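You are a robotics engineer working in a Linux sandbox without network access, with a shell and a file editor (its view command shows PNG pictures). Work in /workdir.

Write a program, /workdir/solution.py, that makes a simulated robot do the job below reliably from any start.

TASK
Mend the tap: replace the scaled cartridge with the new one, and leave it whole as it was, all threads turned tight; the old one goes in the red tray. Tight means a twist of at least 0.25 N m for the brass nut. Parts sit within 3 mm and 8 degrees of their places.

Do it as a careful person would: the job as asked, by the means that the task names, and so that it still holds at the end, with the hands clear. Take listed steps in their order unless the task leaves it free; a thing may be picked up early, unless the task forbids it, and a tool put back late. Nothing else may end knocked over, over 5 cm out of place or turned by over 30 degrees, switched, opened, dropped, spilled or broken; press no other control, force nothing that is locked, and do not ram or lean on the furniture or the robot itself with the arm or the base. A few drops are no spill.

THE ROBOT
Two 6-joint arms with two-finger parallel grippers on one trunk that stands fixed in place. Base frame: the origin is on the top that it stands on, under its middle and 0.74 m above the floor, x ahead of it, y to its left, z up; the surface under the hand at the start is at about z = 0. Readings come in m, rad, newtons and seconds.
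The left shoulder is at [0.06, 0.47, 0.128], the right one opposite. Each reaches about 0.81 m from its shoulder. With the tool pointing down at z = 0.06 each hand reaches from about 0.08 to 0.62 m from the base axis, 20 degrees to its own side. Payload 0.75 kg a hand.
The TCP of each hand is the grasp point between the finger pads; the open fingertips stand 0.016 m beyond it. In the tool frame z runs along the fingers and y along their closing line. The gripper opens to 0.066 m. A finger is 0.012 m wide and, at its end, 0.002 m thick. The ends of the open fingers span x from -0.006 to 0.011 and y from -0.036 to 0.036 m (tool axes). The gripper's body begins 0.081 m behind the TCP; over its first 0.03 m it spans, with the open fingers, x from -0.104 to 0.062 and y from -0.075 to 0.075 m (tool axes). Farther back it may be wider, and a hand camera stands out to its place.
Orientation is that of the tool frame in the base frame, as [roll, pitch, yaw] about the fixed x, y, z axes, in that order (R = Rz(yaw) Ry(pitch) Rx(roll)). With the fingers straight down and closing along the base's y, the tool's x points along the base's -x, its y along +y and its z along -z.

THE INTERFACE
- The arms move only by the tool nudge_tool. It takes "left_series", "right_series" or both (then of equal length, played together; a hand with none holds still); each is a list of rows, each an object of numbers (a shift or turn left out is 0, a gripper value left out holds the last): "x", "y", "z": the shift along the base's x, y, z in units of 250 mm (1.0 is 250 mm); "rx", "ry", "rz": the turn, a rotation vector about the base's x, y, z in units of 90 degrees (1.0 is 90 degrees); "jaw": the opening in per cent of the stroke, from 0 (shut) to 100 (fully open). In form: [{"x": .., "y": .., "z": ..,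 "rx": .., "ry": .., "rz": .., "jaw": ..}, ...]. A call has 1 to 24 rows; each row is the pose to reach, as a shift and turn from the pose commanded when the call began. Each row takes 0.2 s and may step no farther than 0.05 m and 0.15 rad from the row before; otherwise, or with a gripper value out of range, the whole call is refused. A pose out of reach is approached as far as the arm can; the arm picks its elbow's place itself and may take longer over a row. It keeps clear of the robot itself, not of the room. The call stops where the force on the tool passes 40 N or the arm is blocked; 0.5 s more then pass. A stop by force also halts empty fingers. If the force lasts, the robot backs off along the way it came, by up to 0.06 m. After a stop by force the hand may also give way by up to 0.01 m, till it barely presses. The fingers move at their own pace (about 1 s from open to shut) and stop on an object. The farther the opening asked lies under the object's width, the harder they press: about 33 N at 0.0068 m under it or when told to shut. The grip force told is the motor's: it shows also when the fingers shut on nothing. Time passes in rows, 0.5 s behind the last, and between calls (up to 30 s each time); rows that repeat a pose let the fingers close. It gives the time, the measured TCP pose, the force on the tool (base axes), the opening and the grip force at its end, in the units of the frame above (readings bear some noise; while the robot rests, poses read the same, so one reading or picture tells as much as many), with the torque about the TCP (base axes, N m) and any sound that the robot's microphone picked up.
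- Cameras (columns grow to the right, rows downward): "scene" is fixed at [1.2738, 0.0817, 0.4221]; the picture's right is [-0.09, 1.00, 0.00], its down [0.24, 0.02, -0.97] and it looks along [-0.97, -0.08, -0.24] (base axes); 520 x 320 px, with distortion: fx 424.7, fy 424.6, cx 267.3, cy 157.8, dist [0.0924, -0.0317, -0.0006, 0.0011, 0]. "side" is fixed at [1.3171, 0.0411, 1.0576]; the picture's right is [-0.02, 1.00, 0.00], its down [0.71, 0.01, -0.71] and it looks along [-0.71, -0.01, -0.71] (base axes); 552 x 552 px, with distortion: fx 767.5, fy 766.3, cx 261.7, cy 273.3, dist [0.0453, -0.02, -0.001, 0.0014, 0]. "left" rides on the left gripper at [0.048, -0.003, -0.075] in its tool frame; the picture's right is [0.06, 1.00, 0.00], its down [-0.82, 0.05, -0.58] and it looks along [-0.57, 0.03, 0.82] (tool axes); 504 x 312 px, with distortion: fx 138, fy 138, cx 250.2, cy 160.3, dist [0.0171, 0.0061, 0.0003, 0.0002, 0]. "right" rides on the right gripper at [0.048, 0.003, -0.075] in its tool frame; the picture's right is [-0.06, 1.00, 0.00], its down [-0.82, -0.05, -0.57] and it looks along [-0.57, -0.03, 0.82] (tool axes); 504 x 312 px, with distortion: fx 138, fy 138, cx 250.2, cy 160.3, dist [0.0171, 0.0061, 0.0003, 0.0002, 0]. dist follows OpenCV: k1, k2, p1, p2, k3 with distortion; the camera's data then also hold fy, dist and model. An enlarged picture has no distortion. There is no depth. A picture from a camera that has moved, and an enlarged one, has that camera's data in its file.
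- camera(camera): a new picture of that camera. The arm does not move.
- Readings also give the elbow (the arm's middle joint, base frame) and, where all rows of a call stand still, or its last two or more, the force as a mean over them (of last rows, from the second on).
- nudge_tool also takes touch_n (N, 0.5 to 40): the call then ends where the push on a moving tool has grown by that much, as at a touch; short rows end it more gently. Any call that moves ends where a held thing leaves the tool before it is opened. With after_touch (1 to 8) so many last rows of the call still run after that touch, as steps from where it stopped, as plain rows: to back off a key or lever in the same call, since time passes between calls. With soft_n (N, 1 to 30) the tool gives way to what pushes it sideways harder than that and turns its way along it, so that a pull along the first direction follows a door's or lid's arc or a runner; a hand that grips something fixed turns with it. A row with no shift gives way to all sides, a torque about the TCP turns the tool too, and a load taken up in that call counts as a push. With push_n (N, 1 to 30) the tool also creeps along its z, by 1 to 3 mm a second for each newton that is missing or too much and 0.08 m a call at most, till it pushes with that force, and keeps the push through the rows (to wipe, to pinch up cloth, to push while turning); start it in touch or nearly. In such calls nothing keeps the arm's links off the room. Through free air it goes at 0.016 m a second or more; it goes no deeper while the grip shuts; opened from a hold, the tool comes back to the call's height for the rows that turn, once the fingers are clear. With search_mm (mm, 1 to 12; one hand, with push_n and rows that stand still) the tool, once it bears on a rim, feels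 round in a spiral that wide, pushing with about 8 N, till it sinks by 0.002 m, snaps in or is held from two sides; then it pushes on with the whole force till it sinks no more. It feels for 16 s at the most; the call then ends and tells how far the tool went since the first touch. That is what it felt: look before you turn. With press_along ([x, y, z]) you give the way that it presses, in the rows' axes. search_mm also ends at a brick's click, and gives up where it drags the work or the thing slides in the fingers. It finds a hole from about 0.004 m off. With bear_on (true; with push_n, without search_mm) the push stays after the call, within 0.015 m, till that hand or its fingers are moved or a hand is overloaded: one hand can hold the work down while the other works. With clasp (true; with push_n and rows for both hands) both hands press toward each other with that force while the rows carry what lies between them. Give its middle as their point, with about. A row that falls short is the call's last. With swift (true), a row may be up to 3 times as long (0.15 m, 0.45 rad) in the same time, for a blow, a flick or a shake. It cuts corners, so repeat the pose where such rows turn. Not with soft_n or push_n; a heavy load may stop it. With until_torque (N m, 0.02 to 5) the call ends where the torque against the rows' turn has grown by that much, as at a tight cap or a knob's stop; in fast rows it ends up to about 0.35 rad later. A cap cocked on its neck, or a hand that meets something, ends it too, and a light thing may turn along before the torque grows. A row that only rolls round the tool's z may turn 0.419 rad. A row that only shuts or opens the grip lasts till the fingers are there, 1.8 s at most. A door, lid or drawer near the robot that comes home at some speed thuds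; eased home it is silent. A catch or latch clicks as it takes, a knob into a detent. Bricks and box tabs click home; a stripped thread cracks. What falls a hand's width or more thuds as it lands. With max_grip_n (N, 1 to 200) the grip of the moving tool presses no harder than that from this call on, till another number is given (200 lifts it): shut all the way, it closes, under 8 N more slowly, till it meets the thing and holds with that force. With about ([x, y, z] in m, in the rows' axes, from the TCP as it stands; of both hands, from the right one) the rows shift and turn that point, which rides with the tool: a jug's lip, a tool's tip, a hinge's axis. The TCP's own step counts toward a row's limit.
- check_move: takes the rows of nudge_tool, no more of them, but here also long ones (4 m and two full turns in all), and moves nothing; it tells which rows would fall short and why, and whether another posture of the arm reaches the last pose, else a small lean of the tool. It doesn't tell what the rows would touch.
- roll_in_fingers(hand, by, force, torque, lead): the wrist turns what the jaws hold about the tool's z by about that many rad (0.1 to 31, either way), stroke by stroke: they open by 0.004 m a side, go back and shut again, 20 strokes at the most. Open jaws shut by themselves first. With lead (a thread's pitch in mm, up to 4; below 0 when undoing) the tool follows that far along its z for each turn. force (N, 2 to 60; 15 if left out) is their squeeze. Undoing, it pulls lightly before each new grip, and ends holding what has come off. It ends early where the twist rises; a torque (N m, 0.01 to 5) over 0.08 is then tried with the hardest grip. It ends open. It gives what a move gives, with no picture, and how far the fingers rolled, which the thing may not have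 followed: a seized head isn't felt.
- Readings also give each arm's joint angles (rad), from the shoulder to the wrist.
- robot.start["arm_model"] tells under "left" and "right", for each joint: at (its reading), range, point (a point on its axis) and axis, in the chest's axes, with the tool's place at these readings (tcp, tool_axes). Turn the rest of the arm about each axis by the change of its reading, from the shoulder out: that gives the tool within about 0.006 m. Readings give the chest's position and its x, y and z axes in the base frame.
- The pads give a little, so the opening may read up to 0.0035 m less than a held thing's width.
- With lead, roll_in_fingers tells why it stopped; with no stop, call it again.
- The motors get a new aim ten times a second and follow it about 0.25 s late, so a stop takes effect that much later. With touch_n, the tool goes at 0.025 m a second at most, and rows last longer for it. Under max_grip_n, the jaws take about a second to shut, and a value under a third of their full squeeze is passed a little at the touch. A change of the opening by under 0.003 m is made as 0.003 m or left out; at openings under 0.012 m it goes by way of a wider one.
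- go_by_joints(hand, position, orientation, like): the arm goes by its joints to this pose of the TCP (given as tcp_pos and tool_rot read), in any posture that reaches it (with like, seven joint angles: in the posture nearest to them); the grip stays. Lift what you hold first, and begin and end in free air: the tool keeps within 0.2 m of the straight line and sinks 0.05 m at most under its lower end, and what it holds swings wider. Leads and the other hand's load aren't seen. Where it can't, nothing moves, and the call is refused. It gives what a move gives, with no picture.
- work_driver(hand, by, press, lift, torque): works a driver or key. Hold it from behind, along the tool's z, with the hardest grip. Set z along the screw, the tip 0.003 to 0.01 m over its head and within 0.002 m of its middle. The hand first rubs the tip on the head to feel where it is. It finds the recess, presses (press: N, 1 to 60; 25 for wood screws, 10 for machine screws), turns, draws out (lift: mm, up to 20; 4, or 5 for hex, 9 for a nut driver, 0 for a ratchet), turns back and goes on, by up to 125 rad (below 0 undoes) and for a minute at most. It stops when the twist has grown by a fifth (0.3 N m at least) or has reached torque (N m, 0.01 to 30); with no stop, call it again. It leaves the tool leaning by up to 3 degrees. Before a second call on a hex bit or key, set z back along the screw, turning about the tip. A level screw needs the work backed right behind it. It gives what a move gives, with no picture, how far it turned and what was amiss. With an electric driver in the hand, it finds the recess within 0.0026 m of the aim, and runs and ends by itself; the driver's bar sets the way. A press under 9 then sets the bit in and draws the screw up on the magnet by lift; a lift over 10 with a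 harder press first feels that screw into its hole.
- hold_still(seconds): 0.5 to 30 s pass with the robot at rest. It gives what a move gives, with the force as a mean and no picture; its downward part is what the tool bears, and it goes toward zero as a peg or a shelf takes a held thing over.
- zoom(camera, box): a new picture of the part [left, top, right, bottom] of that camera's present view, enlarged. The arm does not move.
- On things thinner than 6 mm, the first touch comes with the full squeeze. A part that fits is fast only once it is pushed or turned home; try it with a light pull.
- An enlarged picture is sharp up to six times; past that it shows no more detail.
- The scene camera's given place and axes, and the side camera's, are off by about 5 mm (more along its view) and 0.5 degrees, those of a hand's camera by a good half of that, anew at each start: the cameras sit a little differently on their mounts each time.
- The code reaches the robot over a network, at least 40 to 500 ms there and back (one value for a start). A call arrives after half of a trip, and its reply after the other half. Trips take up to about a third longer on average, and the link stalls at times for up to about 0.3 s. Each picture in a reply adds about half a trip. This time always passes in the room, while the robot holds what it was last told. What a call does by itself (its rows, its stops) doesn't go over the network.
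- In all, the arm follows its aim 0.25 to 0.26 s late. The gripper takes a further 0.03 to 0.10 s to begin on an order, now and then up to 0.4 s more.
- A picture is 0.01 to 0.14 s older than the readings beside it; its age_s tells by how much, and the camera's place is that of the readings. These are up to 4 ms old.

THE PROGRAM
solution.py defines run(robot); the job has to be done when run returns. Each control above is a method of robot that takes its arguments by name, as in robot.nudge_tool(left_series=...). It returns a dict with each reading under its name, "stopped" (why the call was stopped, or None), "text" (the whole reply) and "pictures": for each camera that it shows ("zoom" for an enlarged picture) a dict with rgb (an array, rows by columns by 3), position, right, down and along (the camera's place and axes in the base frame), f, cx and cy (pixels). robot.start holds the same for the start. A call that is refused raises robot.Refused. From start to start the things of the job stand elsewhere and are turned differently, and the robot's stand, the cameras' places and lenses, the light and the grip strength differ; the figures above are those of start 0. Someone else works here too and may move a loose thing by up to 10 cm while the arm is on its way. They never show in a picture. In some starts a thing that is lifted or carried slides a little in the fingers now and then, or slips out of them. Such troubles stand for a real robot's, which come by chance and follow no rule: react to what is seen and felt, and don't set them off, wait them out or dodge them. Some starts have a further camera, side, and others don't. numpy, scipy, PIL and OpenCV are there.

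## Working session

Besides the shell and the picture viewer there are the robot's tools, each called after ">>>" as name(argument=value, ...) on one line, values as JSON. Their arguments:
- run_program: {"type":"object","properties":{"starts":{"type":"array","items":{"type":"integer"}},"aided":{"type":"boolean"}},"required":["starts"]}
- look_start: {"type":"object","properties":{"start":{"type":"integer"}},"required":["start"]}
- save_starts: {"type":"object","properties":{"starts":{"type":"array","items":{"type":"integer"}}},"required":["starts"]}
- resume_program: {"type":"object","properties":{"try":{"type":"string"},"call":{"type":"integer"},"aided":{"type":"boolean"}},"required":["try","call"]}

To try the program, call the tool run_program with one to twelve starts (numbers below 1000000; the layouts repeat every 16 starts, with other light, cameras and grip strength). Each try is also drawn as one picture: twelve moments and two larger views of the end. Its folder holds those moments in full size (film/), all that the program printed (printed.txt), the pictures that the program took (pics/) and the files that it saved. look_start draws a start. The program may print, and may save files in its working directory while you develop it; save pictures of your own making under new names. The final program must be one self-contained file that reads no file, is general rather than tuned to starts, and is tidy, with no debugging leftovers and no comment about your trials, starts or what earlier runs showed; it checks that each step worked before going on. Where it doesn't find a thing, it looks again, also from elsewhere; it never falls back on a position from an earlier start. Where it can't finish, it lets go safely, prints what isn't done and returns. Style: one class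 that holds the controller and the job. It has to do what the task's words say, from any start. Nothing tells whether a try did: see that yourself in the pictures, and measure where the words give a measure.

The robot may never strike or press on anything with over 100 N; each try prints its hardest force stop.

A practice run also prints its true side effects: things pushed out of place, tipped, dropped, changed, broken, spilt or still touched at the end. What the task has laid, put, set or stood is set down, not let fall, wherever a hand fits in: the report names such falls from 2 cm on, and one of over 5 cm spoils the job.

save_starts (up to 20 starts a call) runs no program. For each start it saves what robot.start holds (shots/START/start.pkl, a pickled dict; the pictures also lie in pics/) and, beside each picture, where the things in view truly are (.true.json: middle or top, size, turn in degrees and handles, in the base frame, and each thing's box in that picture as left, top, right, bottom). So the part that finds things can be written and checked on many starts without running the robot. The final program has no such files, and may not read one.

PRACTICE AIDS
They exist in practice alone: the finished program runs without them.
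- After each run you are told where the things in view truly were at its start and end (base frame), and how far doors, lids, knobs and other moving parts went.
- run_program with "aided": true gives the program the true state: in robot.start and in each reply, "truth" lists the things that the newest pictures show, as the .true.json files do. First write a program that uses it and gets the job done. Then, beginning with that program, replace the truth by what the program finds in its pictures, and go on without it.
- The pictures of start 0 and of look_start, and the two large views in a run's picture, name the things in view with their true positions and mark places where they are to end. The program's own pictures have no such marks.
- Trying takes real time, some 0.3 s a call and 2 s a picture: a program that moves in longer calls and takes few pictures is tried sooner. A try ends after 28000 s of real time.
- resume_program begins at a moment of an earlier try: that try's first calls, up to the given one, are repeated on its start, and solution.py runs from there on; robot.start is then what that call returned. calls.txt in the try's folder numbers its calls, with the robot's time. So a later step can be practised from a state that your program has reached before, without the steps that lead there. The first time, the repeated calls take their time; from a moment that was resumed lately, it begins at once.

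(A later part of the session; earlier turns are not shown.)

```bash
cd /workdir; cat src/3_arm.py
```

```text
class TapMender:
    """Knows where the arms and the things are, moves the hands and does the job."""

    def __init__(self, robot):
        self.robot, self.now, self.sounds = robot, robot.start, ""
        self.arms = {hand: self.arm_geometry(hand) for hand in ("left", "right")}
        self.state = np.zeros(STATES)
        self.cov = np.diag(np.concatenate(list(SPREADS.values()))) ** 2
        self.shots = dict(robot.start["pictures"])
        self.mount = {hand: inv(self.read_pose(hand)) @ self.given_pose(self.shots[hand]) for hand in self.arms}
        self.last_joints = {hand: self.joints(hand) for hand in self.arms}
        self.hand = self.worker = None
        self.aim, self.tied, self.bias = None, False, np.zeros((2, 6))
        self.on_tap = {name: np.eye(4) for name in (OLD, "nut", "dome", "lever")}  # poses on their seats
        self.loose, self.lost, self.trails, self.heights, self.leaflet = {}, {}, {}, {}, None
        self.held, self.hold, self.held_width = None, None, 0.0
        self.arm_radius, self.wrong_yaw, self.nut_turned = 0.026, None, 0.0

    def call(self, control, **args):
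        try:
            reply = getattr(self.robot, control)(**args)
        except self.robot.Refused as refusal:
            raise Retry(f"{control} was refused: {refusal}")
        if "right_tcp_pos" in reply:
            self.now = reply
            self.sounds += "".join(line for line in reply["text"].splitlines() if line.startswith("heard"))
            if "leant on" in reply["text"]:
                self.arm_radius = min(self.arm_radius + 0.004, 0.034)
        return reply

    # ---- The arms ----

    def arm_geometry(self, hand):
        model = self.now["arm_model"][hand]
        chest = pose(np.array(self.now["chest axes"]).T, self.now["chest position"])
        live = np.flatnonzero(length(np.array(model["axis"])) > 0.5)
        return dict(live=live, at=np.array(model["at"])[live], points=put(chest, model["point"])[live],
                    axes=unit(np.array(model["axis"])[live] @ chest[:3, :3].T),
                    tool=chest @ rigid(model["tool_axes"], model["tcp"]))

    def shoulder(self, hand):
        return self.arms[hand]["points"][1]

    def forward(self, hand, q):
        """The tool's pose and the joints' points and axes."""
        arm, T, points, axes = self.arms[hand], np.eye(4), [], []
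        for point, axis, angle in zip(arm["points"], arm["axes"], q - arm["at"]):
            points.append(put(T, point))
            axes.append(T[:3, :3] @ axis)
            R = rot(axis * angle)
            T = T @ pose(R, point - R @ point)
        return T @ arm["tool"], np.array(points), np.array(axes)

    def inverse(self, hand, goal, q):
        """The joint angles near q that bring the tool to the goal, or None."""
        q = np.array(q, float)
        for _ in range(60):
            T, points, axes = self.forward(hand, q)
            error = gap(T, goal)
            if np.abs(error).max() < 2e-5:
                return np.r_[q[:5], (q[5] + np.pi) % TURN - np.pi]
            J = np.vstack([np.cross(axes, T[:3, 3] - points).T, axes.T])
            step = np.linalg.solve(J.T @ J + 1e-6 * np.eye(6), J.T @ error)
            q += step * min(1, 0.25 / np.abs(step[:5]).max(), 1 / np.abs(step).max())
        return None

    def read_pose(self, hand):
        return pose(Rotation.from_euler("xyz", self.now[hand + "_tool_rot"]).as_matrix(), self.now[hand + "_tcp_pos"])

    def joints(self, hand):
        """The joints as read, to the finer resolution of the tool's reading."""
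        q = np.array(self.now[hand + "_joint angles"])[self.arms[hand]["live"]]
        fine = self.inverse(hand, self.read_pose(hand), q)
        return q if fine is None or np.abs(fine - q).max() > 0.05 else fine

    def tool(self):
        """Where the hand in use truly is."""
        return self.forward(self.hand, self.joints(self.hand) + self.state[AT[self.hand]])[0]

    def opening(self):
        return self.now[self.hand + "_gripper_width"]

    def joints_for(self, goal, near):
        """What the joints will read when the hand in use is truly at the goal."""
        offsets = self.state[AT[self.hand]]
        q = self.inverse(self.hand, goal, near + offsets)
        if q is None or abs(q[3]) > TURN / 4:
            raise Retry("a pose is out of reach")
        return q - offsets

    # ---- Moving. The robot takes steps from the pose last commanded, which is kept as the aim. ----

    def nudge(self, steps, jaw=None, **how):
        """Plays rows of nudges from the aim; tells why the call was stopped, if it was."""
        rows = [dict(zip(("x", "y", "z", "rx", "ry", "rz"), map(float, step / np.repeat([0.25, np.pi / 2], 3))))
                for step in steps]
        if jaw is not None:
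            rows = [dict(row, jaw=100 * jaw / JAW) for row in rows]
        reply = self.call("nudge_tool", **{self.hand + "_series": rows}, **how)
        stop = reply["stopped"]
        if not stop:
            self.aim = nudged(self.aim, steps[-1])
        else:
            self.aim, self.tied = self.read_pose(self.hand) if "the measured one" in stop else self.resting_aim(), False
            if "left the tool" in stop:
                self.call("hold_still", seconds=1.5)
        if self.held and self.opening() < self.held_width - 0.004:
            raise Retry(f"the {self.lose(self.held)} slipped out of the fingers")
        if "out of reach" in reply["text"]:
            self.tie()
            raise Retry("the arm fell short")
        return stop

    def set_jaw(self, opening):
        self.nudge([np.zeros(6)], opening)

    def slack(self, q):
        points = self.forward(self.hand, q)[1]
        return SLACK + length((points[4] - points[1])[:2]) * SLACK_PER_M + self.bias

    def resting_aim(self):
        """The command under which the arm stays where it is."""
        q = self.joints(self.hand)
        return self.forward(self.hand, q + self.slack(q).mean(0))[0]

    def tie(self):
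        """Commands the present pose outright, so that the aim is known exactly again."""
        aim, like = self.resting_aim(), np.zeros(7)
        like[self.arms[self.hand]["live"]] = self.joints(self.hand)
        with suppress(Retry):
            stop = self.call("go_by_joints", hand=self.hand, position=aim[:3, 3].tolist(), like=like.tolist(),
                             orientation=Rotation.from_matrix(aim[:3, :3]).as_euler("xyz").tolist())["stopped"]
            self.aim, self.tied = aim, not stop

    def follow(self, path, jaw=None, touching=False):
        """Leads the joints along a path, allowing for their friction and sag. In free air it
        learns from where they stop, and leaves the command where they don't creep."""
        q = self.joints(self.hand)
        if np.abs(path[-1] - q)[:3].max() > 0.1:
            self.bias *= 0.3
        back, on = self.slack(q)
        aim = self.inverse(self.hand, self.aim, q)
        share = np.full(6, 0.5) if aim is None else ((aim - q - back) / (on - back)).clip(0, 1)
        aims = []
        for to in path:
            share, q = (share + (to - q) / 0.001).clip(0, 1), to
            back, on = self.slack(q)
            aims.append(self.forward(self.hand, q + back + share * (on - back))[0])
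        aims += [aims[-1], aims[-1], aims[-1] if touching else self.forward(self.hand, q + (back + on) / 2)[0]]
        rows = [self.aim]
        for aim in aims:
            step = gap(rows[-1], aim)
            parts = int(max(length(step[:3]) / 0.045, length(step[3:]) / 0.14)) + 1
            rows += list(nudged(rows[-1], np.linspace(0, step, parts + 1)[1:]))
        for part in np.array_split(rows[1:], (len(rows) + 20) // 22):
            stop = self.nudge([gap(self.aim, T) for T in part], jaw)
            if stop:
                return stop
        if not touching:
            self.bias += 0.5 * (q - self.joints(self.hand)).clip(-0.005, 0.005) * [share == 0, share == 1]
        return None

    def move(self, goal, step=0.015, touching=False):
        """Goes straight to the goal, slowing toward its end."""
        start, path = self.tool(), [self.joints(self.hand)]
        way = gap(start, goal)
        count = int(max(length(way[:3]) / step, length(way[3:]) / 0.08)) + 1
        for share in np.sin(np.linspace(0, np.pi / 2, count + 1)[1:]):
            path.append(self.joints_for(nudged(start, way * share), path[-1]))
        return self.follow(path[1:], touching=touching)

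    def relax(self):
        self.follow([self.joints(self.hand)])

    def settle(self, goal):
        for _ in range(3):
            error = gap(self.tool(), goal)
            if length(error[:2]) < 0.0007 and abs(error[2]) < 0.0015 and length(error[3:]) < 0.012:
                break
            if self.move(goal):
                raise Retry("the hand met something")

    def bear_down(self, force):
        """Presses straight down with about that force, then eases off."""
        q = self.joints(self.hand)
        T, points, axes = self.forward(self.hand, q)
        give = np.cross(axes, T[:3, 3] - points) @ (-force * UP) / STIFFNESS
        self.follow(np.linspace(q, q + give, 7)[1:], touching=True)
        self.relax()

    def roll(self):
        """The wrist's roll, anticlockwise as seen from above."""
        arm = self.arms[self.hand]
        return -self.joints(self.hand)[5] * np.sign(arm["axes"][5] @ arm["tool"][:3, 2])

    def spin(self, angle, step=0.4, **how):
        """Rolls the wrist alone, anticlockwise as seen from above."""
        calls = int(abs(angle) / step / 22) + 1
        shares = np.r_[np.linspace(0, 1, int(abs(angle) / step / calls) + 2)[1:], 1]
        for _ in range(calls):
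            stop = self.nudge(np.outer(shares, np.r_[0, 0, 0, -self.aim[:3, 2] * angle / calls]), **how)
            if stop:
                return stop
        return None

    def eased(self, T, room=0.002):
        """The pose T, leaning outward as far as the reach and the elbow ask for."""
        side = unit(np.cross(T[:3, 3] - self.shoulder(self.hand), UP))
        poses = nudged(T, np.outer(np.arange(0, 1, 0.01), np.r_[0, 0, 0, side]))
        return poses[self.arm_room(self.hand, poses).clip(None, room).argmax()]

    def raised(self, T, z):
        """The pose T lifted to the height z; it leans no sooner than it has to."""
        if z <= T[2, 3]:
            return T
        straight = lifted(T, z - T[2, 3])
        return nudged(straight, gap(straight, self.eased(straight)) * min((z - T[2, 3]) / 0.02, 1))

    def hover(self, T, z, width):
        """The pose T, at a part of that width, drawn back till the open hand is above the height z and under
        nothing: along the fingers, or aslant where the hand would brush something that way."""
        slant, far = np.meshgrid([0, 0.4, -0.4, 0.8, -0.8], np.arange(0, 0.15, 0.002))
        poses = T @ pose(p=-far[..., None] * vector(np.sin(slant), 0, np.cos(slant)))
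        P, on_the_way = put(poses, hand_points(JAW)), put(poses, hand_points(opening_for(width)))
        room = np.minimum(P[..., 2] - z, self.clearance(P) - 0.002).min(-1).clip(None, 0)
        wanted = 0.002 - 0.08 * hand_points(JAW)[:, 2].clip(-0.08, 0)
        passing = np.minimum.accumulate((self.clearance(on_the_way, overhang=True) - wanted).min(-1).clip(None, 0))
        return self.eased(poses.reshape(-1, 4, 4)[(room + 3 * passing - 0.02 * far - 0.002 * np.abs(slant)).argmax()])

    def travel(self, goal, jaw=None):
        """Goes up, across and down to the goal, at the lowest height that clears everything."""
        if not self.tied:
            self.tie()
        start, offsets, best = self.tool(), self.state[AT[self.hand]], (-np.inf, None, None)
        for level in np.arange(min(start[2, 3], goal[2, 3]), 0.4, 0.02):
            try:
                first = self.joints_for(self.raised(start, level), self.joints(self.hand))
                last = self.joints_for(self.raised(goal, level), first)
            except Retry:
                continue
            count = int(np.abs((last - first) * [1, 1, 1, 0.5, 0.5, 0.5]).max() / 0.045) + 2
            across = first + np.outer(0.5 - 0.5 * np.cos(np.linspace(0, np.pi, count + 1)), last - first)
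            tools = np.array([self.forward(self.hand, q + offsets)[0] for q in across])
            margin = self.passage(tools)
            if margin > best[0]:
                best = margin, level, across
            if margin > 0:
                break
        margin, level, across = best
        if margin < -0.015:
            raise Retry("no clear way")
        path = self.shaft(start, level, across[0])[::-1] + list(across) + self.shaft(goal, level, across[-1])
        if self.follow(path, jaw):
            raise Retry("the arm was stopped on its way")

    def shaft(self, T, level, q):
        """The joints' path from the level, where they read q, straight down to the pose T."""
        path, drop = [q], level - T[2, 3]
        if drop <= 0:
            return []
        for share in np.linspace(0, np.pi, int(drop / 0.015) + 3)[1:]:
            path.append(self.joints_for(self.raised(T, T[2, 3] + drop * (0.5 + 0.5 * np.cos(share))), path[-1]))
        return path

    def use(self, hand):
        """Puts the hand in use aside and goes on with the other."""
        if hand != self.hand:
            if self.hand:
                self.stand_aside()
            self.hand, self.tied, self.bias = hand, False, np.zeros((2, 6))
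            self.aim = self.resting_aim()

    def stand_aside(self):
        shoulder = self.shoulder(self.hand)
        heading = -0.5 * np.sign(shoulder[1])
        self.travel(down(vector(*(shoulder[:2] + 0.25 * vector(np.cos(heading), np.sin(heading))), 0.325), heading), JAW)
```

```bash
cd /workdir; cat src/4_plan.py
```

```text
    # ---- Where things are, and where there is room ----

    def where(self, box):
        return flat(*self.state[AT[box]])

    def seat(self, name):
        return lifted(self.where("plate"), PARTS[name].seat)

    def pose_of(self, name):
        if name == self.held:
            return self.tool() @ self.hold
        if name in PARTS:
            return self.seat(name) @ self.on_tap[name] if name in self.on_tap else self.loose[name]
        return self.where("tray" if name == "tray" else "plate")

    def middle_of(self, name):
        return put(self.pose_of(name), PARTS[name].middle)

    def top_of(self, name):
        return put(self.pose_of(name), shape(name))[:, 2].max()

    def things(self, but=()):
        """The names of everything that stands on the table."""
        return [name for name in ["plate", "body", "spout", "tray", *self.on_tap, *self.loose] if name not in but]

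    def bearing(self, hand, P):
        return np.arctan2(P[..., 1] - self.shoulder(hand)[1], P[..., 0] - self.shoulder(hand)[0])

    def lose(self, name):
        """Notes that the place of a part isn't known any more."""
        self.lost[name] = self.middle_of(name)
        self.loose.pop(name, None)
        self.on_tap.pop(name, None)
        self.held = None
        if name == NEW:
            self.wrong_yaw = None
        return name

    def floor(self, P):
        """The height of what a thing stands on at these places."""
        z = np.zeros(P.shape[:-1])
        for box, top in (("mat", MAT_TOP), ("plate", PLATE_TOP), ("tray", TRAY_FLOOR)):
            there = np.abs(put(inv(self.where(box)), P))
            z = np.where((there[..., 0] < BOXES[box][0] / 2) & (there[..., 1] < BOXES[box][1] / 2), top, z)
        return z

    def landed(self, name, poses):
        """These poses of a part, brought to the height at which it touches the floor."""
        P = put(poses, shape(name)[::2])
        return lifted(poses, (self.floor(P) - P[..., 2]).max(-1))

    def stands(self, name):
        """Whether a loose part stands upright on the mat or the table."""
        T = self.loose[name]
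        return T[2, 2] > 0.99 and T[2, 3] < MAT_TOP + 0.006 and self.floor(T[:3, 3]) <= MAT_TOP

    def clearance(self, P, but=(), overhang=False):
        """How far the points keep off the things, the leaflet and the robot's trunk, up to 0.04 m."""
        Q = put(inv(self.leaflet), P) - LEAFLET_SLOPE
        ups = unit(np.array([LEAFLET_SLOPE, LEAFLET_PROP]))
        outs = np.cross([[1, 0, 0], [-1, 0, 0]], ups)
        across = np.where((Q @ ups[0] > 0) & (Q @ ups[1] > 0), np.hypot(Q[..., 1], Q[..., 2]), np.maximum(Q @ outs[0], Q @ outs[1]))
        leaflet = np.maximum(across, np.abs(Q[..., 0]) - LEAFLET_WIDTH / 2 - 0.005) - 0.004
        x, y, z = np.moveaxis(P, -1, 0)
        least = np.minimum(leaflet, np.hypot(x, y) - 0.055).clip(None, 0.04)
        for name in self.things(but):
            T = self.pose_of(name)
            low, high = put(T, shape(name)).min(0) - 0.04, put(T, shape(name)).max(0) + 0.04
            near = (x > low[0]) & (x < high[0]) & (y > low[1]) & (y < high[1]) & (z < high[2])
            Q = put(inv(T), P[near])
            least[near] = np.min([least[near]] + [distance(solid, Q, overhang or T[2, 2] < 0.9) for solid in SOLIDS[name]], 0)
        return least

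    def room_around(self, name, poses, overhang=False):
        return self.clearance(put(poses, shape(name)[::2]), [name], overhang).min(-1)

    def posture(self, hand, tools):
        """For tool poses: the elbow, the wrist, its roll, and a margin that is above 0 where the arm
        has reach to spare and the wrist is bent downward, neither too little nor too much."""
        wrist = tools[..., :3, 3] - WRIST * tools[..., :3, 2]
        span = length(wrist - self.shoulder(hand))
        way = unit(wrist - self.shoulder(hand))
        along = (UPPER_ARM ** 2 - FOREARM ** 2 + span ** 2) / (2 * span)
        out = np.sqrt((UPPER_ARM ** 2 - along ** 2).clip(0))
        elbow = self.shoulder(hand) + way * along[..., None] + unit(UP - way * way[..., 2:]) * out[..., None]
        forearm = unit(wrist - elbow)
        hinge = np.cross(forearm, tools[..., :3, 2])
        bend = np.arccos(dot(forearm, tools[..., :3, 2]).clip(-1, 1))
        roll = np.arctan2(dot(hinge, tools[..., :3, 0]), dot(hinge, tools[..., :3, 1]))
        downward = dot(hinge, unit(np.cross(UP, way)))
        return elbow, wrist, roll, np.min([0.6 - span, span - 0.18, 0.2 * (2.17 - bend), 0.2 * (downward - 0.2)], 0)

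    def arm_room(self, hand, tools):
        """Above 0 where the arm has reach to spare and its links keep off the things. The upper arm is cranked upward."""
        elbow, wrist, _, spare = self.posture(hand, tools)
        shoulder = self.shoulder(hand)
        way = elbow - shoulder
        crank = shoulder + 0.72 * way + 0.044 * unit(np.cross(np.cross(way, UP), way))
        links = [np.linspace(a, b, 8, axis=1) for a, b in (((crank + shoulder) / 2, crank), (crank, elbow), (elbow, wrist))]
        room = self.clearance(np.hstack(links)).min(1) - self.arm_radius
        return np.min([0.5 * spare - 0.003, 0.7 * room, 2 * room], 0)

    def off_floor(self, tools, opening):
        """Above 0 where the hand keeps off the floor: the fingertips barely, the rest well."""
        P = put(tools, hand_points(opening))
        return (P[..., 2] - self.floor(P) + 0.1 * hand_points(opening)[:, 2]).min(-1) - 0.001

    def ease(self, hand, tools, opening=JAW, but=(), overhang=False):
        """Above 0 for tool poses that the hand can take; the higher, the roomier and plainer."""
        _, _, roll, spare = self.posture(hand, tools)
        lean = np.arccos(-tools[..., 2, 2].clip(-1, 1))
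        margin = np.minimum(spare, 0.1 * np.minimum(ROLL_LIMIT - np.abs(roll), 1.15 - lean))
        for room in (lambda T: self.arm_room(hand, T),
                     lambda T: np.where(self.off_floor(T, opening) > 0, 1, -0.01),
                     lambda T: self.clearance(put(T, hand_points(opening)), but, overhang).min(1) - 0.003):
            able = margin > -0.005
            margin[able] = np.minimum(margin[able], room(tools[able]))
        effort = 0.005 * lean + 0.0004 * np.abs(roll) + 0.003 * np.abs(tools[..., 2, 1])
        return np.where(margin > 0, np.minimum(margin, 0.01) + 0.01 - effort, margin)

    def passage(self, tools):
        """Above 0 if the hand and what it holds pass well clear of everything along these poses."""
        P = put(tools, np.vstack([hand_points(JAW)] + ([put(self.hold, shape(self.held))] if self.held else [])))
        room = np.minimum(self.clearance(P), P[..., 2] - MAT_TOP).min(1)
        near = np.minimum(length(tools[:, :3, 3] - tools[0, :3, 3]), length(tools[:, :3, 3] - tools[-1, :3, 3]))
        return min((room - np.minimum(0.002 + 0.5 * near, 0.02)).min(), self.arm_room(self.hand, tools).min() + 0.001)

    # ---- Choosing how to take a part and where to set it down ----

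    def free_places(self, name, attitude, step=0.01):
        """The poses in which a part can rest in that attitude on the mat, or on the table just behind and beside it."""
        upright, radius = not any(attitude), SOLIDS[name][0][4]
        corner = np.array(BOXES["mat"][:2]) / 2 - radius - 0.004
        spots = put(self.where("mat"), grid(*[np.arange(end + 0.12, -end, -step) for end in corner], [0]))
        under = self.floor(spots[:, None] + circle(radius + (0.002 if upright else 0.015), 0, 8))
        spots = spots[(np.ptp(under, axis=1) == 0) & (under[:, 0] <= MAT_TOP) & (length(spots - self.shoulder(self.worker)) < 0.68)]
        poses = self.resting(name, attitude, spots)
        return poses[self.room_around(name, poses) > (0.008 if upright else 0.02)]

    def resting(self, name, attitude, spots):
        """The poses of a part in that attitude on the floor over these spots, turned all ways round."""
        R = rot(vector(0, 0, self.state[AT["plate"]][2] + around(12))) @ tilted(attitude)
        return self.landed(name, pose(R, spots[:, None] - R @ (PARTS[name].middle * UP)).reshape(-1, 4, 4))

    def berths(self, name):
        """Yields the poses in which a part may be let go, with their costs, one attitude after the other."""
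        if name == OLD:
            for attitude in PARTS[name].attitudes:
                poses = self.resting(name, attitude, put(self.where("tray"), grid(*[np.linspace(-0.024, 0.024, 7)] * 2, [0])))
                room = self.room_around(name, poses)
                if (room > 0.003).any():
                    yield poses[room > 0.003], 0.3 * (0.03 - room[room > 0.003])
        for attitude in PARTS[name].attitudes:
            poses = self.free_places(name, attitude, 0.02 if any(attitude) else 0.01)
            ease = self.ease_after(name, poses) if len(poses) else np.zeros(0)
            able = ease > -0.002
            if able.any():
                yield poses[able], self.crowding(name, poses[able]) - ease[able]

    def ease_after(self, name, poses):
        """How easily a part let go in these poses is taken again: upright, by the working hand, and the new
        cartridge as it has to be held at the tap; else by either hand, from as near its top as may be."""
        if name == NEW and poses[0, 2, 2] > 0.99:
            tools = grasps(name, True)[0].tool[:, 0]
            at_tap = self.ease(self.worker, self.entries(name)[:, None] @ tools, but=PARTS).max(0)
            return self.ease(self.worker, poses[:, None] @ tools[np.argsort(-at_tap)[:4]], but=[name]).max(1)
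        if poses[0, 2, 2] > np.cos(1):
            P = poses[:, None, :3, 3] * [1, 1, 0] + PARTS[name].grips[0][0] + self.floor(poses[:, :3, 3])[:, None, None] * UP
            tools = down(P, self.bearing(self.worker, P) + np.array([0, 0, 1.5, -1.5]), np.array([0.1, 0.25, 0, 0]))
            return self.ease(self.worker, tools, but=[name]).max(1)
        tools = np.vstack([tools.reshape(-1, 4, 4) for tools, _ in grasps(name)])
        there = poses[0] @ tools
        fit = (there[:, 2, 2] < -np.cos(0.85)) & (self.off_floor(there, JAW) > 0)
        cost = tools[:, 2, 2] + np.abs(there[:, 2, 1]) + 20 * self.sag(name, poses[0], tools)
        tools = tools[np.argsort(np.where(fit, cost, 9))[:4]]
        return np.max([self.ease(hand, poses[:, None] @ tools, but=[name]).max(1) for hand in self.arms], 0)

    @staticmethod
    def sag(name, T, tools):
        """The arm with which the weight of a part at T twists it between the pads."""
        return length(((put(tools, PAD * UP) - PARTS[name].middle) @ T[:3, :3].T)[..., :2])

    def crowding(self, name, poses):
        """The cost of these poses for a loose part: it had best stand free on the mat near the tap,
        and take up little of the room that the parts still on the tap will need."""
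        P = poses[:, :3, 3]
        cost = 0.004 * (self.floor(P) < MAT_TOP) + 0.005 * length(P - self.where("plate")[:3, 3])
        cost += 0.3 * (0.03 - self.room_around(name, poses)).clip(0)
        if OLD in self.on_tap and name != "nut":
            tools = self.free_places("dome", (0, 0), 0.02) @ down(PARTS["dome"].middle, 0, 0.15)
            spots = np.unique(tools[self.ease(self.worker, tools, but=[name, "lever"]) > 0, :3, 3].round(2) * [1, 1, 0], axis=0)
            covered = np.any([distance(solid, put(inv(poses), spots)) < 0.045 for solid in SOLIDS[name]], 0)
            cost += 0.015 * covered.sum(1) / max(len(spots), 1)
        return cost

    @staticmethod
    def spun(name, targets, tool):
        """Tilted targets for a round part, spun about its axis so that the tool is as upright as may be."""
        if PARTS[name].period == TURN or targets[0, 2, 2] > 0.99:
            return targets
        return targets @ flat(0, 0, -np.arctan2(tool[1, 2], tool[0, 2]))

    def best_target(self, hand, name, grasp, targets, cost=0.0):
        """The merit of the best of the target poses for a part so held (above 0 if the hand gets there), and that pose."""
        targets = self.spun(name, targets, grasp.tool)
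        ease = self.ease(hand, targets @ grasp.tool, opening_for(grasp.width), [name])
        merit = np.where(ease > 0, 1 + ease - cost, ease)
        return merit.max(), targets[merit.argmax()]

    def best_grasp(self, hand, name, source, ways, targets, cost=0.0):
        """The merit of the best of these ways to take a part at source and bring it to a target, and that grasp."""
        choices, merits = [], [(-np.inf, None)]
        for tools, width in ways:
            ease = self.ease(hand, source @ tools, opening_for(width), [name], overhang=True)
            unseen = 0.003 * np.abs(tools[..., 0, 1]) * (name == "lever")  # a finger would hide the handle
            ease -= (ease > 0) * np.minimum(0.2 * self.sag(name, source, tools) + unseen, 0.9 * ease)
            for row in np.flatnonzero(ease.max(1) > -0.005):
                tool = tools[row, ease[row].argmax()]
                if self.off_floor(self.spun(name, targets[:1], tool) @ tool, opening_for(width)) > -0.004:
                    choices.append((ease[row].max(), Grasp(tool, width)))
        for ease, grasp in sorted(choices, key=lambda choice: -choice[0])[:60]:
            if ease < min(merits[0][0], 0) or sum(merit > 0 for merit, _ in merits) > 9:
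                break
            merit = self.best_target(hand, name, grasp, targets, cost)[0]
            merits.append((ease + merit if min(ease, merit) > 0 else min(ease, merit), grasp))
            merits.sort(key=lambda pair: -pair[0])
        return merits[0]

    def entries(self, name):
        """The poses from which a part can go down onto the tap. The cartridge's feet straddle a rib
        only one way round: if it stands upright in the tap and yet too high, it goes in a quarter turn on."""
        part, plate = PARTS[name], self.where("plate")
        yaws = around(round(TURN / part.period) if part.period else 12)
        if name == NEW and self.wrong_yaw is not None:
            yaws = yaws[np.abs(np.sin(yaws - self.wrong_yaw)) > 0.7]
        return plate @ flat(0, 0, yaws, part.entry + 0.005)

    def way_to_tap(self, name):
        """The grasp by which the working hand can carry a loose part straight to the tap, or None."""
        source = self.loose[name]
        merit, grasp = self.best_grasp(self.worker, name, source, grasps(name, True), self.entries(name))
        return grasp if merit > -0.002 and source[2, 2] > 0.9 else None

    def way_to_berth(self, name, hands, source, ways):
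        """The hand and the grasp by which a part at source gets to the best kind of berth that it can."""
        found, merit = [], -np.inf
        for poses, cost in self.berths(name):
            few = some(poses, 1200)
            found += [(*self.best_grasp(hand, name, source, ways, poses[few], cost[few]), hand) for hand in hands]
            merit, grasp, hand = max(found, key=lambda way: way[0] + 0.003 * (way[0] > 0 and way[2] == self.worker))
            if merit > -0.002:
                break
        if merit < -0.005:
            raise GiveUp(f"no hand can get at the {name}")
        return hand, grasp

    def berth(self):
        """Where to set down the held part, as it is held."""
        found = []
        for poses, cost in self.berths(self.held):
            found.append(self.best_target(self.hand, self.held, Grasp(inv(self.hold), self.held_width), poses, cost))
            if found[-1][0] > -0.003:
                break
        return max(found, key=lambda pair: pair[0])[1]

    def way_out(self, name):
        """The shift that frees a part just taken: upward, or sideways from under the spout."""
        T, others = self.pose_of(name), self.things(["spout"])
        P = put(T, shape(name))
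        if not ((self.clearance(P, others) < 0.002) & (self.clearance(P, others, True) > 0.002)).any():
            return 0.015 * UP
        shifts = np.vstack([circle(far, 0.004, 16) for far in (0.02, 0.04, 0.06, 0.08)])
        along = self.room_around(name, pose(p=np.linspace(0.003 * UP, shifts, 6)) @ T, True).min(0)
        after = self.room_around(name, pose(p=shifts) @ T) - 0.004
        hand = self.ease(self.hand, pose(p=shifts) @ self.tool(), self.held_width)
        return shifts[(along.clip(None, 0.002) + after.clip(None, 0) + hand.clip(None, 0) - 0.01 * length(shifts)).argmax()]
```

```bash
cd /workdir; cat src/5_see.py
```

```text
    # ---- Seeing ----

    @staticmethod
    def given_pose(shot):
        return rigid([shot["right"], shot["down"], shot["along"]], shot["position"])

    def picture(self, camera, shot):
        rgb = np.asarray(shot["rgb"], np.float32)
        f, c = np.array([shot["f"], shot.get("fy", shot["f"])]), np.array([shot["cx"], shot["cy"]]) - 0.5
        pic = dict(camera=camera, rgb=rgb, f=f, c=c, dist=np.array(shot.get("dist", np.zeros(5)), float), least=0.8,
                   field=1.3 * ((np.maximum(c, rgb.shape[1::-1] - c) / f) ** 2).sum(), given=self.given_pose(shot))
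        if camera in self.arms:
            pic.update(q=self.joints(camera), opening=self.now[camera + "_gripper_width"])
        self.place_camera(pic, self.state)
        pic["mask"] = self.hidden(pic, [])
        return pic

    def look(self, camera):
        return self.picture(camera, self.call("camera", camera=camera)["pictures"][camera])

    def close_up(self, camera, point, radius):
        """An enlarged picture of what lies within that radius of the point."""
        wide = self.picture(camera, self.shots[camera])
        size = np.array(wide["rgb"].shape[1::-1])
        uv = project(wide, point + radius * np.vstack([np.eye(3), -np.eye(3)]))
        half = size * np.clip((np.ptp(uv, axis=0) / size).max(), 0.18, 1) / 2
        middle = ((uv.min(0) + uv.max(0)) / 2).clip(half, size - half)
        box = np.r_[middle - half, middle + half].round().astype(int).tolist()
        return self.picture(camera, self.call("zoom", camera=camera, box=box)["pictures"]["zoom"])

    def place_camera(self, pic, state):
        """Sets the picture's camera pose by that state; gives how it moves with the state."""
        camera, moves = pic["camera"], np.zeros((6, STATES))
        if camera in self.arms:
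            tool, points, axes = self.forward(camera, pic["q"] + state[AT[camera]])
            eye = state[AT[camera + " eye"]]
            pic["tool"] = nudged(tool, state[AT["jitter"]])
            pic["T"] = pic["tool"] @ self.mount[camera] @ pose(rot(eye[3:]), eye[:3])
            moves[:, AT[camera]] = np.vstack([np.cross(points, axes).T, axes.T])
            moves[:, AT[camera + " eye"]] = twists(pic["T"])
            moves[:, AT["jitter"]] = twists(pose(p=tool[:3, 3]))
        else:
            pic["T"] = pic["given"] @ pose(rot(state[AT[camera]][3:]), state[AT[camera]][:3])
            moves[:, AT[camera]] = twists(pic["T"])
        return moves

    def hidden(self, pic, names):
        """A mask of what the fingers and these things cover."""
        mask = np.zeros(pic["rgb"].shape[:2], np.uint8)
        for name in names:
            for solid in SOLIDS[name]:
                paint(mask, pic, put(self.pose_of(name), outline(solid)))
        if "tool" in pic:
            for side in (-1, 1):
                paint(mask, pic, put(pic["tool"], (FINGER + [0, pic["opening"] / 2, 0]) * [1, side, 1]))
        return mask

    def register(self, pic, reaches=(10, 5, 3)):
        """Corrects the state by the boxes' edges in a picture, sought within so many pixels in turn.
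        Gives, for each box, how many edge points agree and how many were in view."""
        camera, before, cov = pic["camera"], self.state, self.cov.copy()
        cov[AT["jitter"], AT["jitter"]] = np.diag(SPREADS["jitter"]) ** 2
        if camera in self.arms:
            moved = np.abs(pic["q"] - self.last_joints[camera])[:5].sum()
            cov[AT[camera], AT[camera]] += np.eye(6) * 0.002 ** 2 * moved
            self.last_joints[camera] = pic["q"]
        tall = self.things(but=BOXES) + [self.held] * bool(self.held)
        state, agreed = before.copy(), {}
        for reach in reaches:
            self.place_camera(pic, state)
            mask = cv2.dilate(self.hidden(pic, tall), np.ones((5, 5)))
            edges = {box: find_edges(pic, box, flat(*state[AT[box]]), reach, mask) for box in BOXES}
            for spread in np.maximum(reach / np.array([3, 6, 9]) - 0.3, 0.4):
                moves = self.place_camera(pic, state)
                H, b = np.zeros((STATES, STATES)), np.zeros(STATES)
                for box, (E, at, normal, in_view) in edges.items():
                    agreed[box] = 0, in_view
                    if len(E) < 6:
                        continue
                    T, side = flat(*state[AT[box]]), E[:, 10].astype(int)
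                    error, rate = edge_errors(pic, T, E, at, normal)
                    J = -rate @ moves
                    J[:, AT[box]] += rate @ twists(pose(p=T[:3, 3]))[:, [0, 1, 5]]
                    shared = np.bincount(side)[side] * (0.18 if box == "tray" else 0.03)
                    weight = 1 / (1 + (error / (1.5 * spread)) ** 2) / (spread ** 2 + shared)
                    H += J.T @ (J * weight[:, None])
                    b += J.T @ (weight * (J @ (state - before) - error))
                    agreed[box] = int((np.abs(error) < 1).sum()), in_view
                after = np.linalg.solve(np.eye(STATES) + cov @ H, cov)
                state = before + after @ b
        state[AT["jitter"]] = after[AT["jitter"], :] = after[:, AT["jitter"]] = 0
        self.state, self.cov = state, (after + after.T) / 2
        self.place_camera(pic, state)
        return agreed

    def doubt(self, box, shift, turn):
        """Allows that a box may have moved by about so much."""
        self.cov[AT[box], AT[box]] += np.diag([shift, shift, turn]) ** 2

    def see(self):
        """A new picture from the hand in use, by which the hand finds where it is."""
        pic = self.look(self.hand)
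        for box, (agreed, in_view) in self.register(pic).items():
            if box in LOOKS and agreed < 0.3 * in_view - 6:
                self.find_again(box, pic)
        return pic

    def find_work_place(self, pics):
        """Finds the mat with the tap and the tray on it in the fixed cameras' pictures; tells whether it did."""
        state, cov = self.state, self.cov
        for _, T in seek(pics, LOOKS["work place"], flat(0.4, 0, 0), [0.022, 0.022, 0, 0, 0, TURN / 48],
                         [14, 22, 0, 0, 0, 24], doubt=0, tries=8):
            self.state, together = state.copy(), np.zeros((STATES, 3))
            for box, middle in (("plate", [0, 0, 0]), ("mat", [0.015, -0.005, 0]), ("tray", [-0.175, 0.025, 0])):
                dx, dy, _ = T[:3, :3] @ middle
                self.state[AT[box]] = T[0, 3] + dx, T[1, 3] + dy, yaw_of(T)
                together[AT[box]] = np.array([[1, 0, -dy], [0, 1, dx], [0, 0, 1]]) * [0.02, 0.02, 0.06]
            self.cov = cov + together @ together.T
            agreed, in_view = np.sum([self.register(pic, (14, 7, 4, 3))["mat"] for pic in pics], 0)
            if agreed > max(0.55 * in_view, 50):
                return True
            self.state, self.cov = state, cov
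            for pic in pics:
                self.place_camera(pic, state)
        return False

    def find_again(self, box, pic):
        """Finds the tray or the tap's plate anew, if the picture shows its colours and its edges elsewhere."""
        state, cov = self.state.copy(), self.cov.copy()
        score, T = seek([pic], LOOKS[box], self.where(box), [0.008, 0.008, 0, 0, 0, 0.1], [15, 15, 0, 0, 0, 7])[0]
        if score > max(0.7, rating([pic], LOOKS[box], self.where(box)[None], 0)[0] + 0.05):
            self.state[AT[box]] = *T[:2, 3], yaw_of(T)
            self.doubt(box, 0.006, 0.1)
            agreed, in_view = self.register(pic)[box]
            if agreed < max(0.5 * in_view, 25):
                self.state, self.cov = state, cov
                self.place_camera(pic, state)

    def find_leaflet(self, pics):
        """Finds the leaflet behind the mat. Unseen, it is taken to stand right at the mat's edge."""
        for pic in pics:
            self.place_camera(pic, self.state)
        look, edge = LOOKS["leaflet"], self.where("mat") @ flat(0, BOXES["mat"][1] / 2, 0)
        score, T = max((seek([pic], look, edge @ flat(0, 0.096, 0), [0.012, 0.012, 0, 0, 0, 0.05], [25, 8, 0, 0, 0, 10],
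                             axes=edge[:3, :3], doubt=0)[0] for pic in pics), key=lambda fit: fit[0])
        showing = [pic for pic in pics if rating([pic], look, T[None], 0.01) > 0.45]
        if score > SURE and showing:
            self.leaflet = seek(showing, look, T, [0.01, 0.01, 0, 0, 0, 0.05], [0] * 6, doubt=0, tries=1)[0][1]
        elif self.leaflet is None:
            self.leaflet = edge

    def in_sight(self, pic, P, but=()):
        """Which of the points the camera sees past the things that it knows of."""
        rays = P[:, None] + unit(pic["T"][:3, 3] - P)[:, None] * np.r_[0.002:0.1:0.004, 0.1:0.5:0.01][:, None]
        before = length(rays - P[:, None]) < length(pic["T"][:3, 3] - P)[:, None]
        return inside(pic, project(pic, P)) & ~(before & (self.clearance(rays, but, True) < -0.001)).any(1)

    def match(self, name, pic, T, steps, counts=(0,) * 6, **how):
        """The likeness and the pose of a part near the pose T, by what can be seen of it there."""
        shown = self.in_sight(pic, put(T, LOOKS[name][:, :3]), [name])
        if shown.mean() < 0.1:
            return 0.0, T
        how = dict(dict(pivot=PARTS[name].middle, tries=1 + any(counts)), **how)
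        score, T = seek([pic], LOOKS[name][shown], T, steps, counts, **how)[0]
        return score * min(shown.mean() / 0.3, 1), T

    def locate(self, name):
        """Finds a loose part anew from the hand over it; raises Retry if it isn't about where it was."""
        self.see()
        part, T = PARTS[name], self.loose[name]
        pic = self.close_up(self.hand, self.middle_of(name), part.size + 0.012)
        if not self.stands(name):
            score, found = self.match(name, pic, T, [0.002, 0.002, 0.0015, 0.03, 0.03, 0.1], [6, 6, 1, 0, 0, 3])
        else:
            T = flat(*T[:2, 3], yaw_of(T), self.floor(T[:3, 3]))
            search = [0.002, 0.002, 0.0003, 0, 0, 0.1 * (part.period > 0)], [7, 7, 0, 0, 0, 3]
            score, found = self.match(name, pic, T, *search)
            if name == "lever":
                tipped = self.match(name, pic, T @ TIPPED, *search)
                score, found = tipped if tipped[0] > score + 0.03 else (score, found)
        if score < SURE or self.mistaken(name, [pic], found):
            raise Retry(f"the {self.lose(name)} isn't where it was")
        self.loose[name] = found
        self.trails.pop(name, None)

    @staticmethod
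    def mistaken(name, pics, T):
        """Whether what was taken for one cartridge has the colours of the other."""
        old, new = (rating(pics, LOOKS[kind], T[None], 0)[0] for kind in (OLD, NEW))
        return {OLD: new - old, NEW: old - new}.get(name, 0) > 0.05

    def suspects(self, last, pics):
        """The spots where a part that was last seen there is likeliest: where the pictures show something unknown, and on the tap."""
        sheet = put(self.where("mat"), vector(*np.meshgrid(np.arange(-0.42, 0.45, 0.003), np.arange(-0.185, 0.3, 0.003)), 0.022))
        found = []
        for pic in pics:
            mask = self.hidden(pic, self.things(["plate"]))
            paint(mask, pic, put(self.leaflet, on_leaflet(*grid([-0.215, 0.21], [0, 1]))))
            found.append(clutter(pic, sheet, cv2.dilate(mask, np.ones((5, 5)))))
        odd, shown = np.sum(found, 0)
        strength, spots = odd / (shown + 0.5), []
        for post in (np.zeros(3), *map(self.shoulder, self.arms)):
            strength[length((sheet - post)[..., :2]) < (0.16 if post.any() else 0.1)] = 0
        for _ in range(8):
            spot = sheet.reshape(-1, 3)[strength.argmax()]
            spots.append((strength.max(), np.r_[spot[:2], self.floor(spot) + 0.02]))
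            strength[length(sheet - spot) < 0.035] = 0
        on_tap = put(self.where("plate"), [[0.01, 0, 0.115], [0.075, 0, 0.09]])
        spots += [(0.3, spot) for spot in on_tap if last[2] > 0.06 and length((spot - last)[:2]) < 0.12]
        return [spot for _, spot in sorted(spots, key=lambda pair: 0.5 * length((pair[1] - last)[:2]) - pair[0])]

    def guesses(self, name, spot):
        """Many poses in which a part could have come to rest about a spot."""
        part, random, on_tap = PARTS[name], np.random.default_rng(0), spot[2] > 0.06
        count, radius = (120000, 0.04) if on_tap else (50000, 0.03 if name == "lever" else 0.022)
        attitudes = random.choice([turns for turns in part.attitudes if not any(0 < abs(turn) < 1 for turn in turns)], count // 3)
        R = Rotation.random(count, random_state=0).as_matrix()
        R[:count // 3] = rot(vector(0, 0, random.uniform(0, TURN, count // 3))) @ tilted(attitudes)
        poses = pose(R, spot + random.uniform(-1, 1, (count, 3)) * [radius, radius, 0.045]) @ pose(p=-part.middle)
        poses = poses if on_tap else self.landed(name, poses)
        room = self.room_around(name, poses, True)
        poses = poses[(room > -0.005) & ((room < 0.005) | (not on_tap))]
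        if on_tap:
            seated = self.seat(name) @ flat(0, 0, random.uniform(0, TURN, 20000), random.exponential(0.01, 20000))
            poses = np.vstack([poses, jolted(seated, part.middle, random.normal(size=(20000, 6)) * [0.003, 0.003, 0, 0.15, 0.15, 0])])
        return poses

    def examine(self, name, spot):
        """Looks closely at a spot from two sides. Gives the likeness and the pose of the part that would fit there best."""
        part, pics = PARTS[name], []
        for roll in (-0.8, 0.8):
            with suppress(Retry):
                self.lookout(spot, spot[2] + 0.11, roll)
                self.see()
                pics.append(self.close_up(self.hand, spot, part.size + 0.025))
        pics.append(self.close_up("scene", spot, part.size + 0.025))
        pics = [pic for pic in pics if self.in_sight(pic, spot + circle(0.02, 0.01, 8)).mean() > 0.4]
        poses = self.guesses(name, spot)
        if len(pics) < 2 or not len(poses):
            return 0.0, None
        T = climb(pics, LOOKS[name], poses, part.middle)
        if T[2, 2] > 0.99 and spot[2] < 0.06:
            T = pose(flat(0, 0, yaw_of(T))[:3, :3], put(T, part.middle)) @ pose(p=-part.middle)
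        scores = sorted(self.match(name, pic, T, [0.0012] * 3 + [0.025] * 3)[0] for pic in pics)
        return np.mean(scores[-2:]) * (not self.mistaken(name, pics, T)), T

    def search(self, name):
        """Looks for a lost part: around its last place and over each end of the mat, with either hand.
        If what it found proves a mistake, it goes on where it left off."""
        afresh = name not in self.trails
        last, tried = self.trails.setdefault(name, (self.lost[name], []))
        self.set_jaw(JAW)
        self.move(self.raised(self.tool(), max(self.tool()[2, 3] + 0.02, 0.19)))
        for hand in sorted(self.arms, key=lambda hand: hand != self.hand):
            self.take_over(hand)
            pics = []
            for point in (last, *put(self.where("mat"), [[0.18, -0.08, 0], [-0.18, -0.08, 0]])):
                for roll in (-0.9, 0.9):
                    self.lookout(point, 0.23, roll)
                    pics.append(self.see())
                fits = [(SURE, None)]
                for spot in [spot for spot in self.suspects(last, pics)
                             if all(by != hand or length(spot - old) > 0.015 for by, old in tried)][:3]:
                    if fits[0][0] < CERTAIN:
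                        tried.append((hand, spot))
                        fits = sorted(fits + [self.examine(name, spot)], key=lambda fit: -fit[0])
                if fits[0][0] > SURE:
                    if fits[0][0] > CERTAIN:
                        del self.trails[name]
                    self.loose[name] = fits[0][1]
                    del self.lost[name]
                    return
        del self.trails[name]
        raise (GiveUp if afresh else Retry)(f"the {name} can't be found")

    def measure_hold(self):
        """Sees how the held part sits between the fingers. It may have slid there, and the lever's hub may have
        rolled; that it has swung is believed only if that fits clearly better."""
        name, spin = self.held, 0.03 * (self.held == "lever")
        for _ in range(3):
            pic = dict(self.close_up(self.hand, self.middle_of(name), min(PARTS[name].size, 0.035) + 0.005), least=0.4)
            slid, swung = (self.match(name, pic, pic["tool"] @ self.hold, [0.002, 0.0004, 0.002, 0, swing, spin], [3, 0, 5, 0, swings, 2],
                                      pivot=put(inv(self.hold), PAD * UP), axes=pic["tool"][:3, :3])
                           for swing, swings in ((0.015 * (not spin), 0), (0.06, 10)))
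            (score, T), before = swung if swung[0] > slid[0] + 0.04 else slid, self.hold
            if score > 0.45:
                self.hold = inv(pic["tool"]) @ T
            if length(gap(before, self.hold)[:3]) < 0.007:
                break

    def seen_on_tap(self, name):
        """The likeness and the pose of a part on the tap, as the scene camera sees it from the side."""
        pic = self.close_up("scene", self.middle_of(name), 0.04)
        return self.match(name, pic, self.pose_of(name), [0.0015, 0, 0.0015, 0, 0.03, 0], [2, 0, 10, 0, 0, 0],
                          axes=flat(0, 0, yaw_of(pic["T"]))[:3, :3], doubt=0.005)

    def rise_of(self, name):
        """How much higher a part sits on the tap than it, or the old cartridge, did at first."""
        score, T = self.seen_on_tap(name)
        first_score, first_height = self.heights[OLD if name == NEW else name]
        if score < 0.6 * first_score:
            raise Retry(f"the {self.lose(name)} isn't seen on its seat")
        return T[2, 3] - first_height
```

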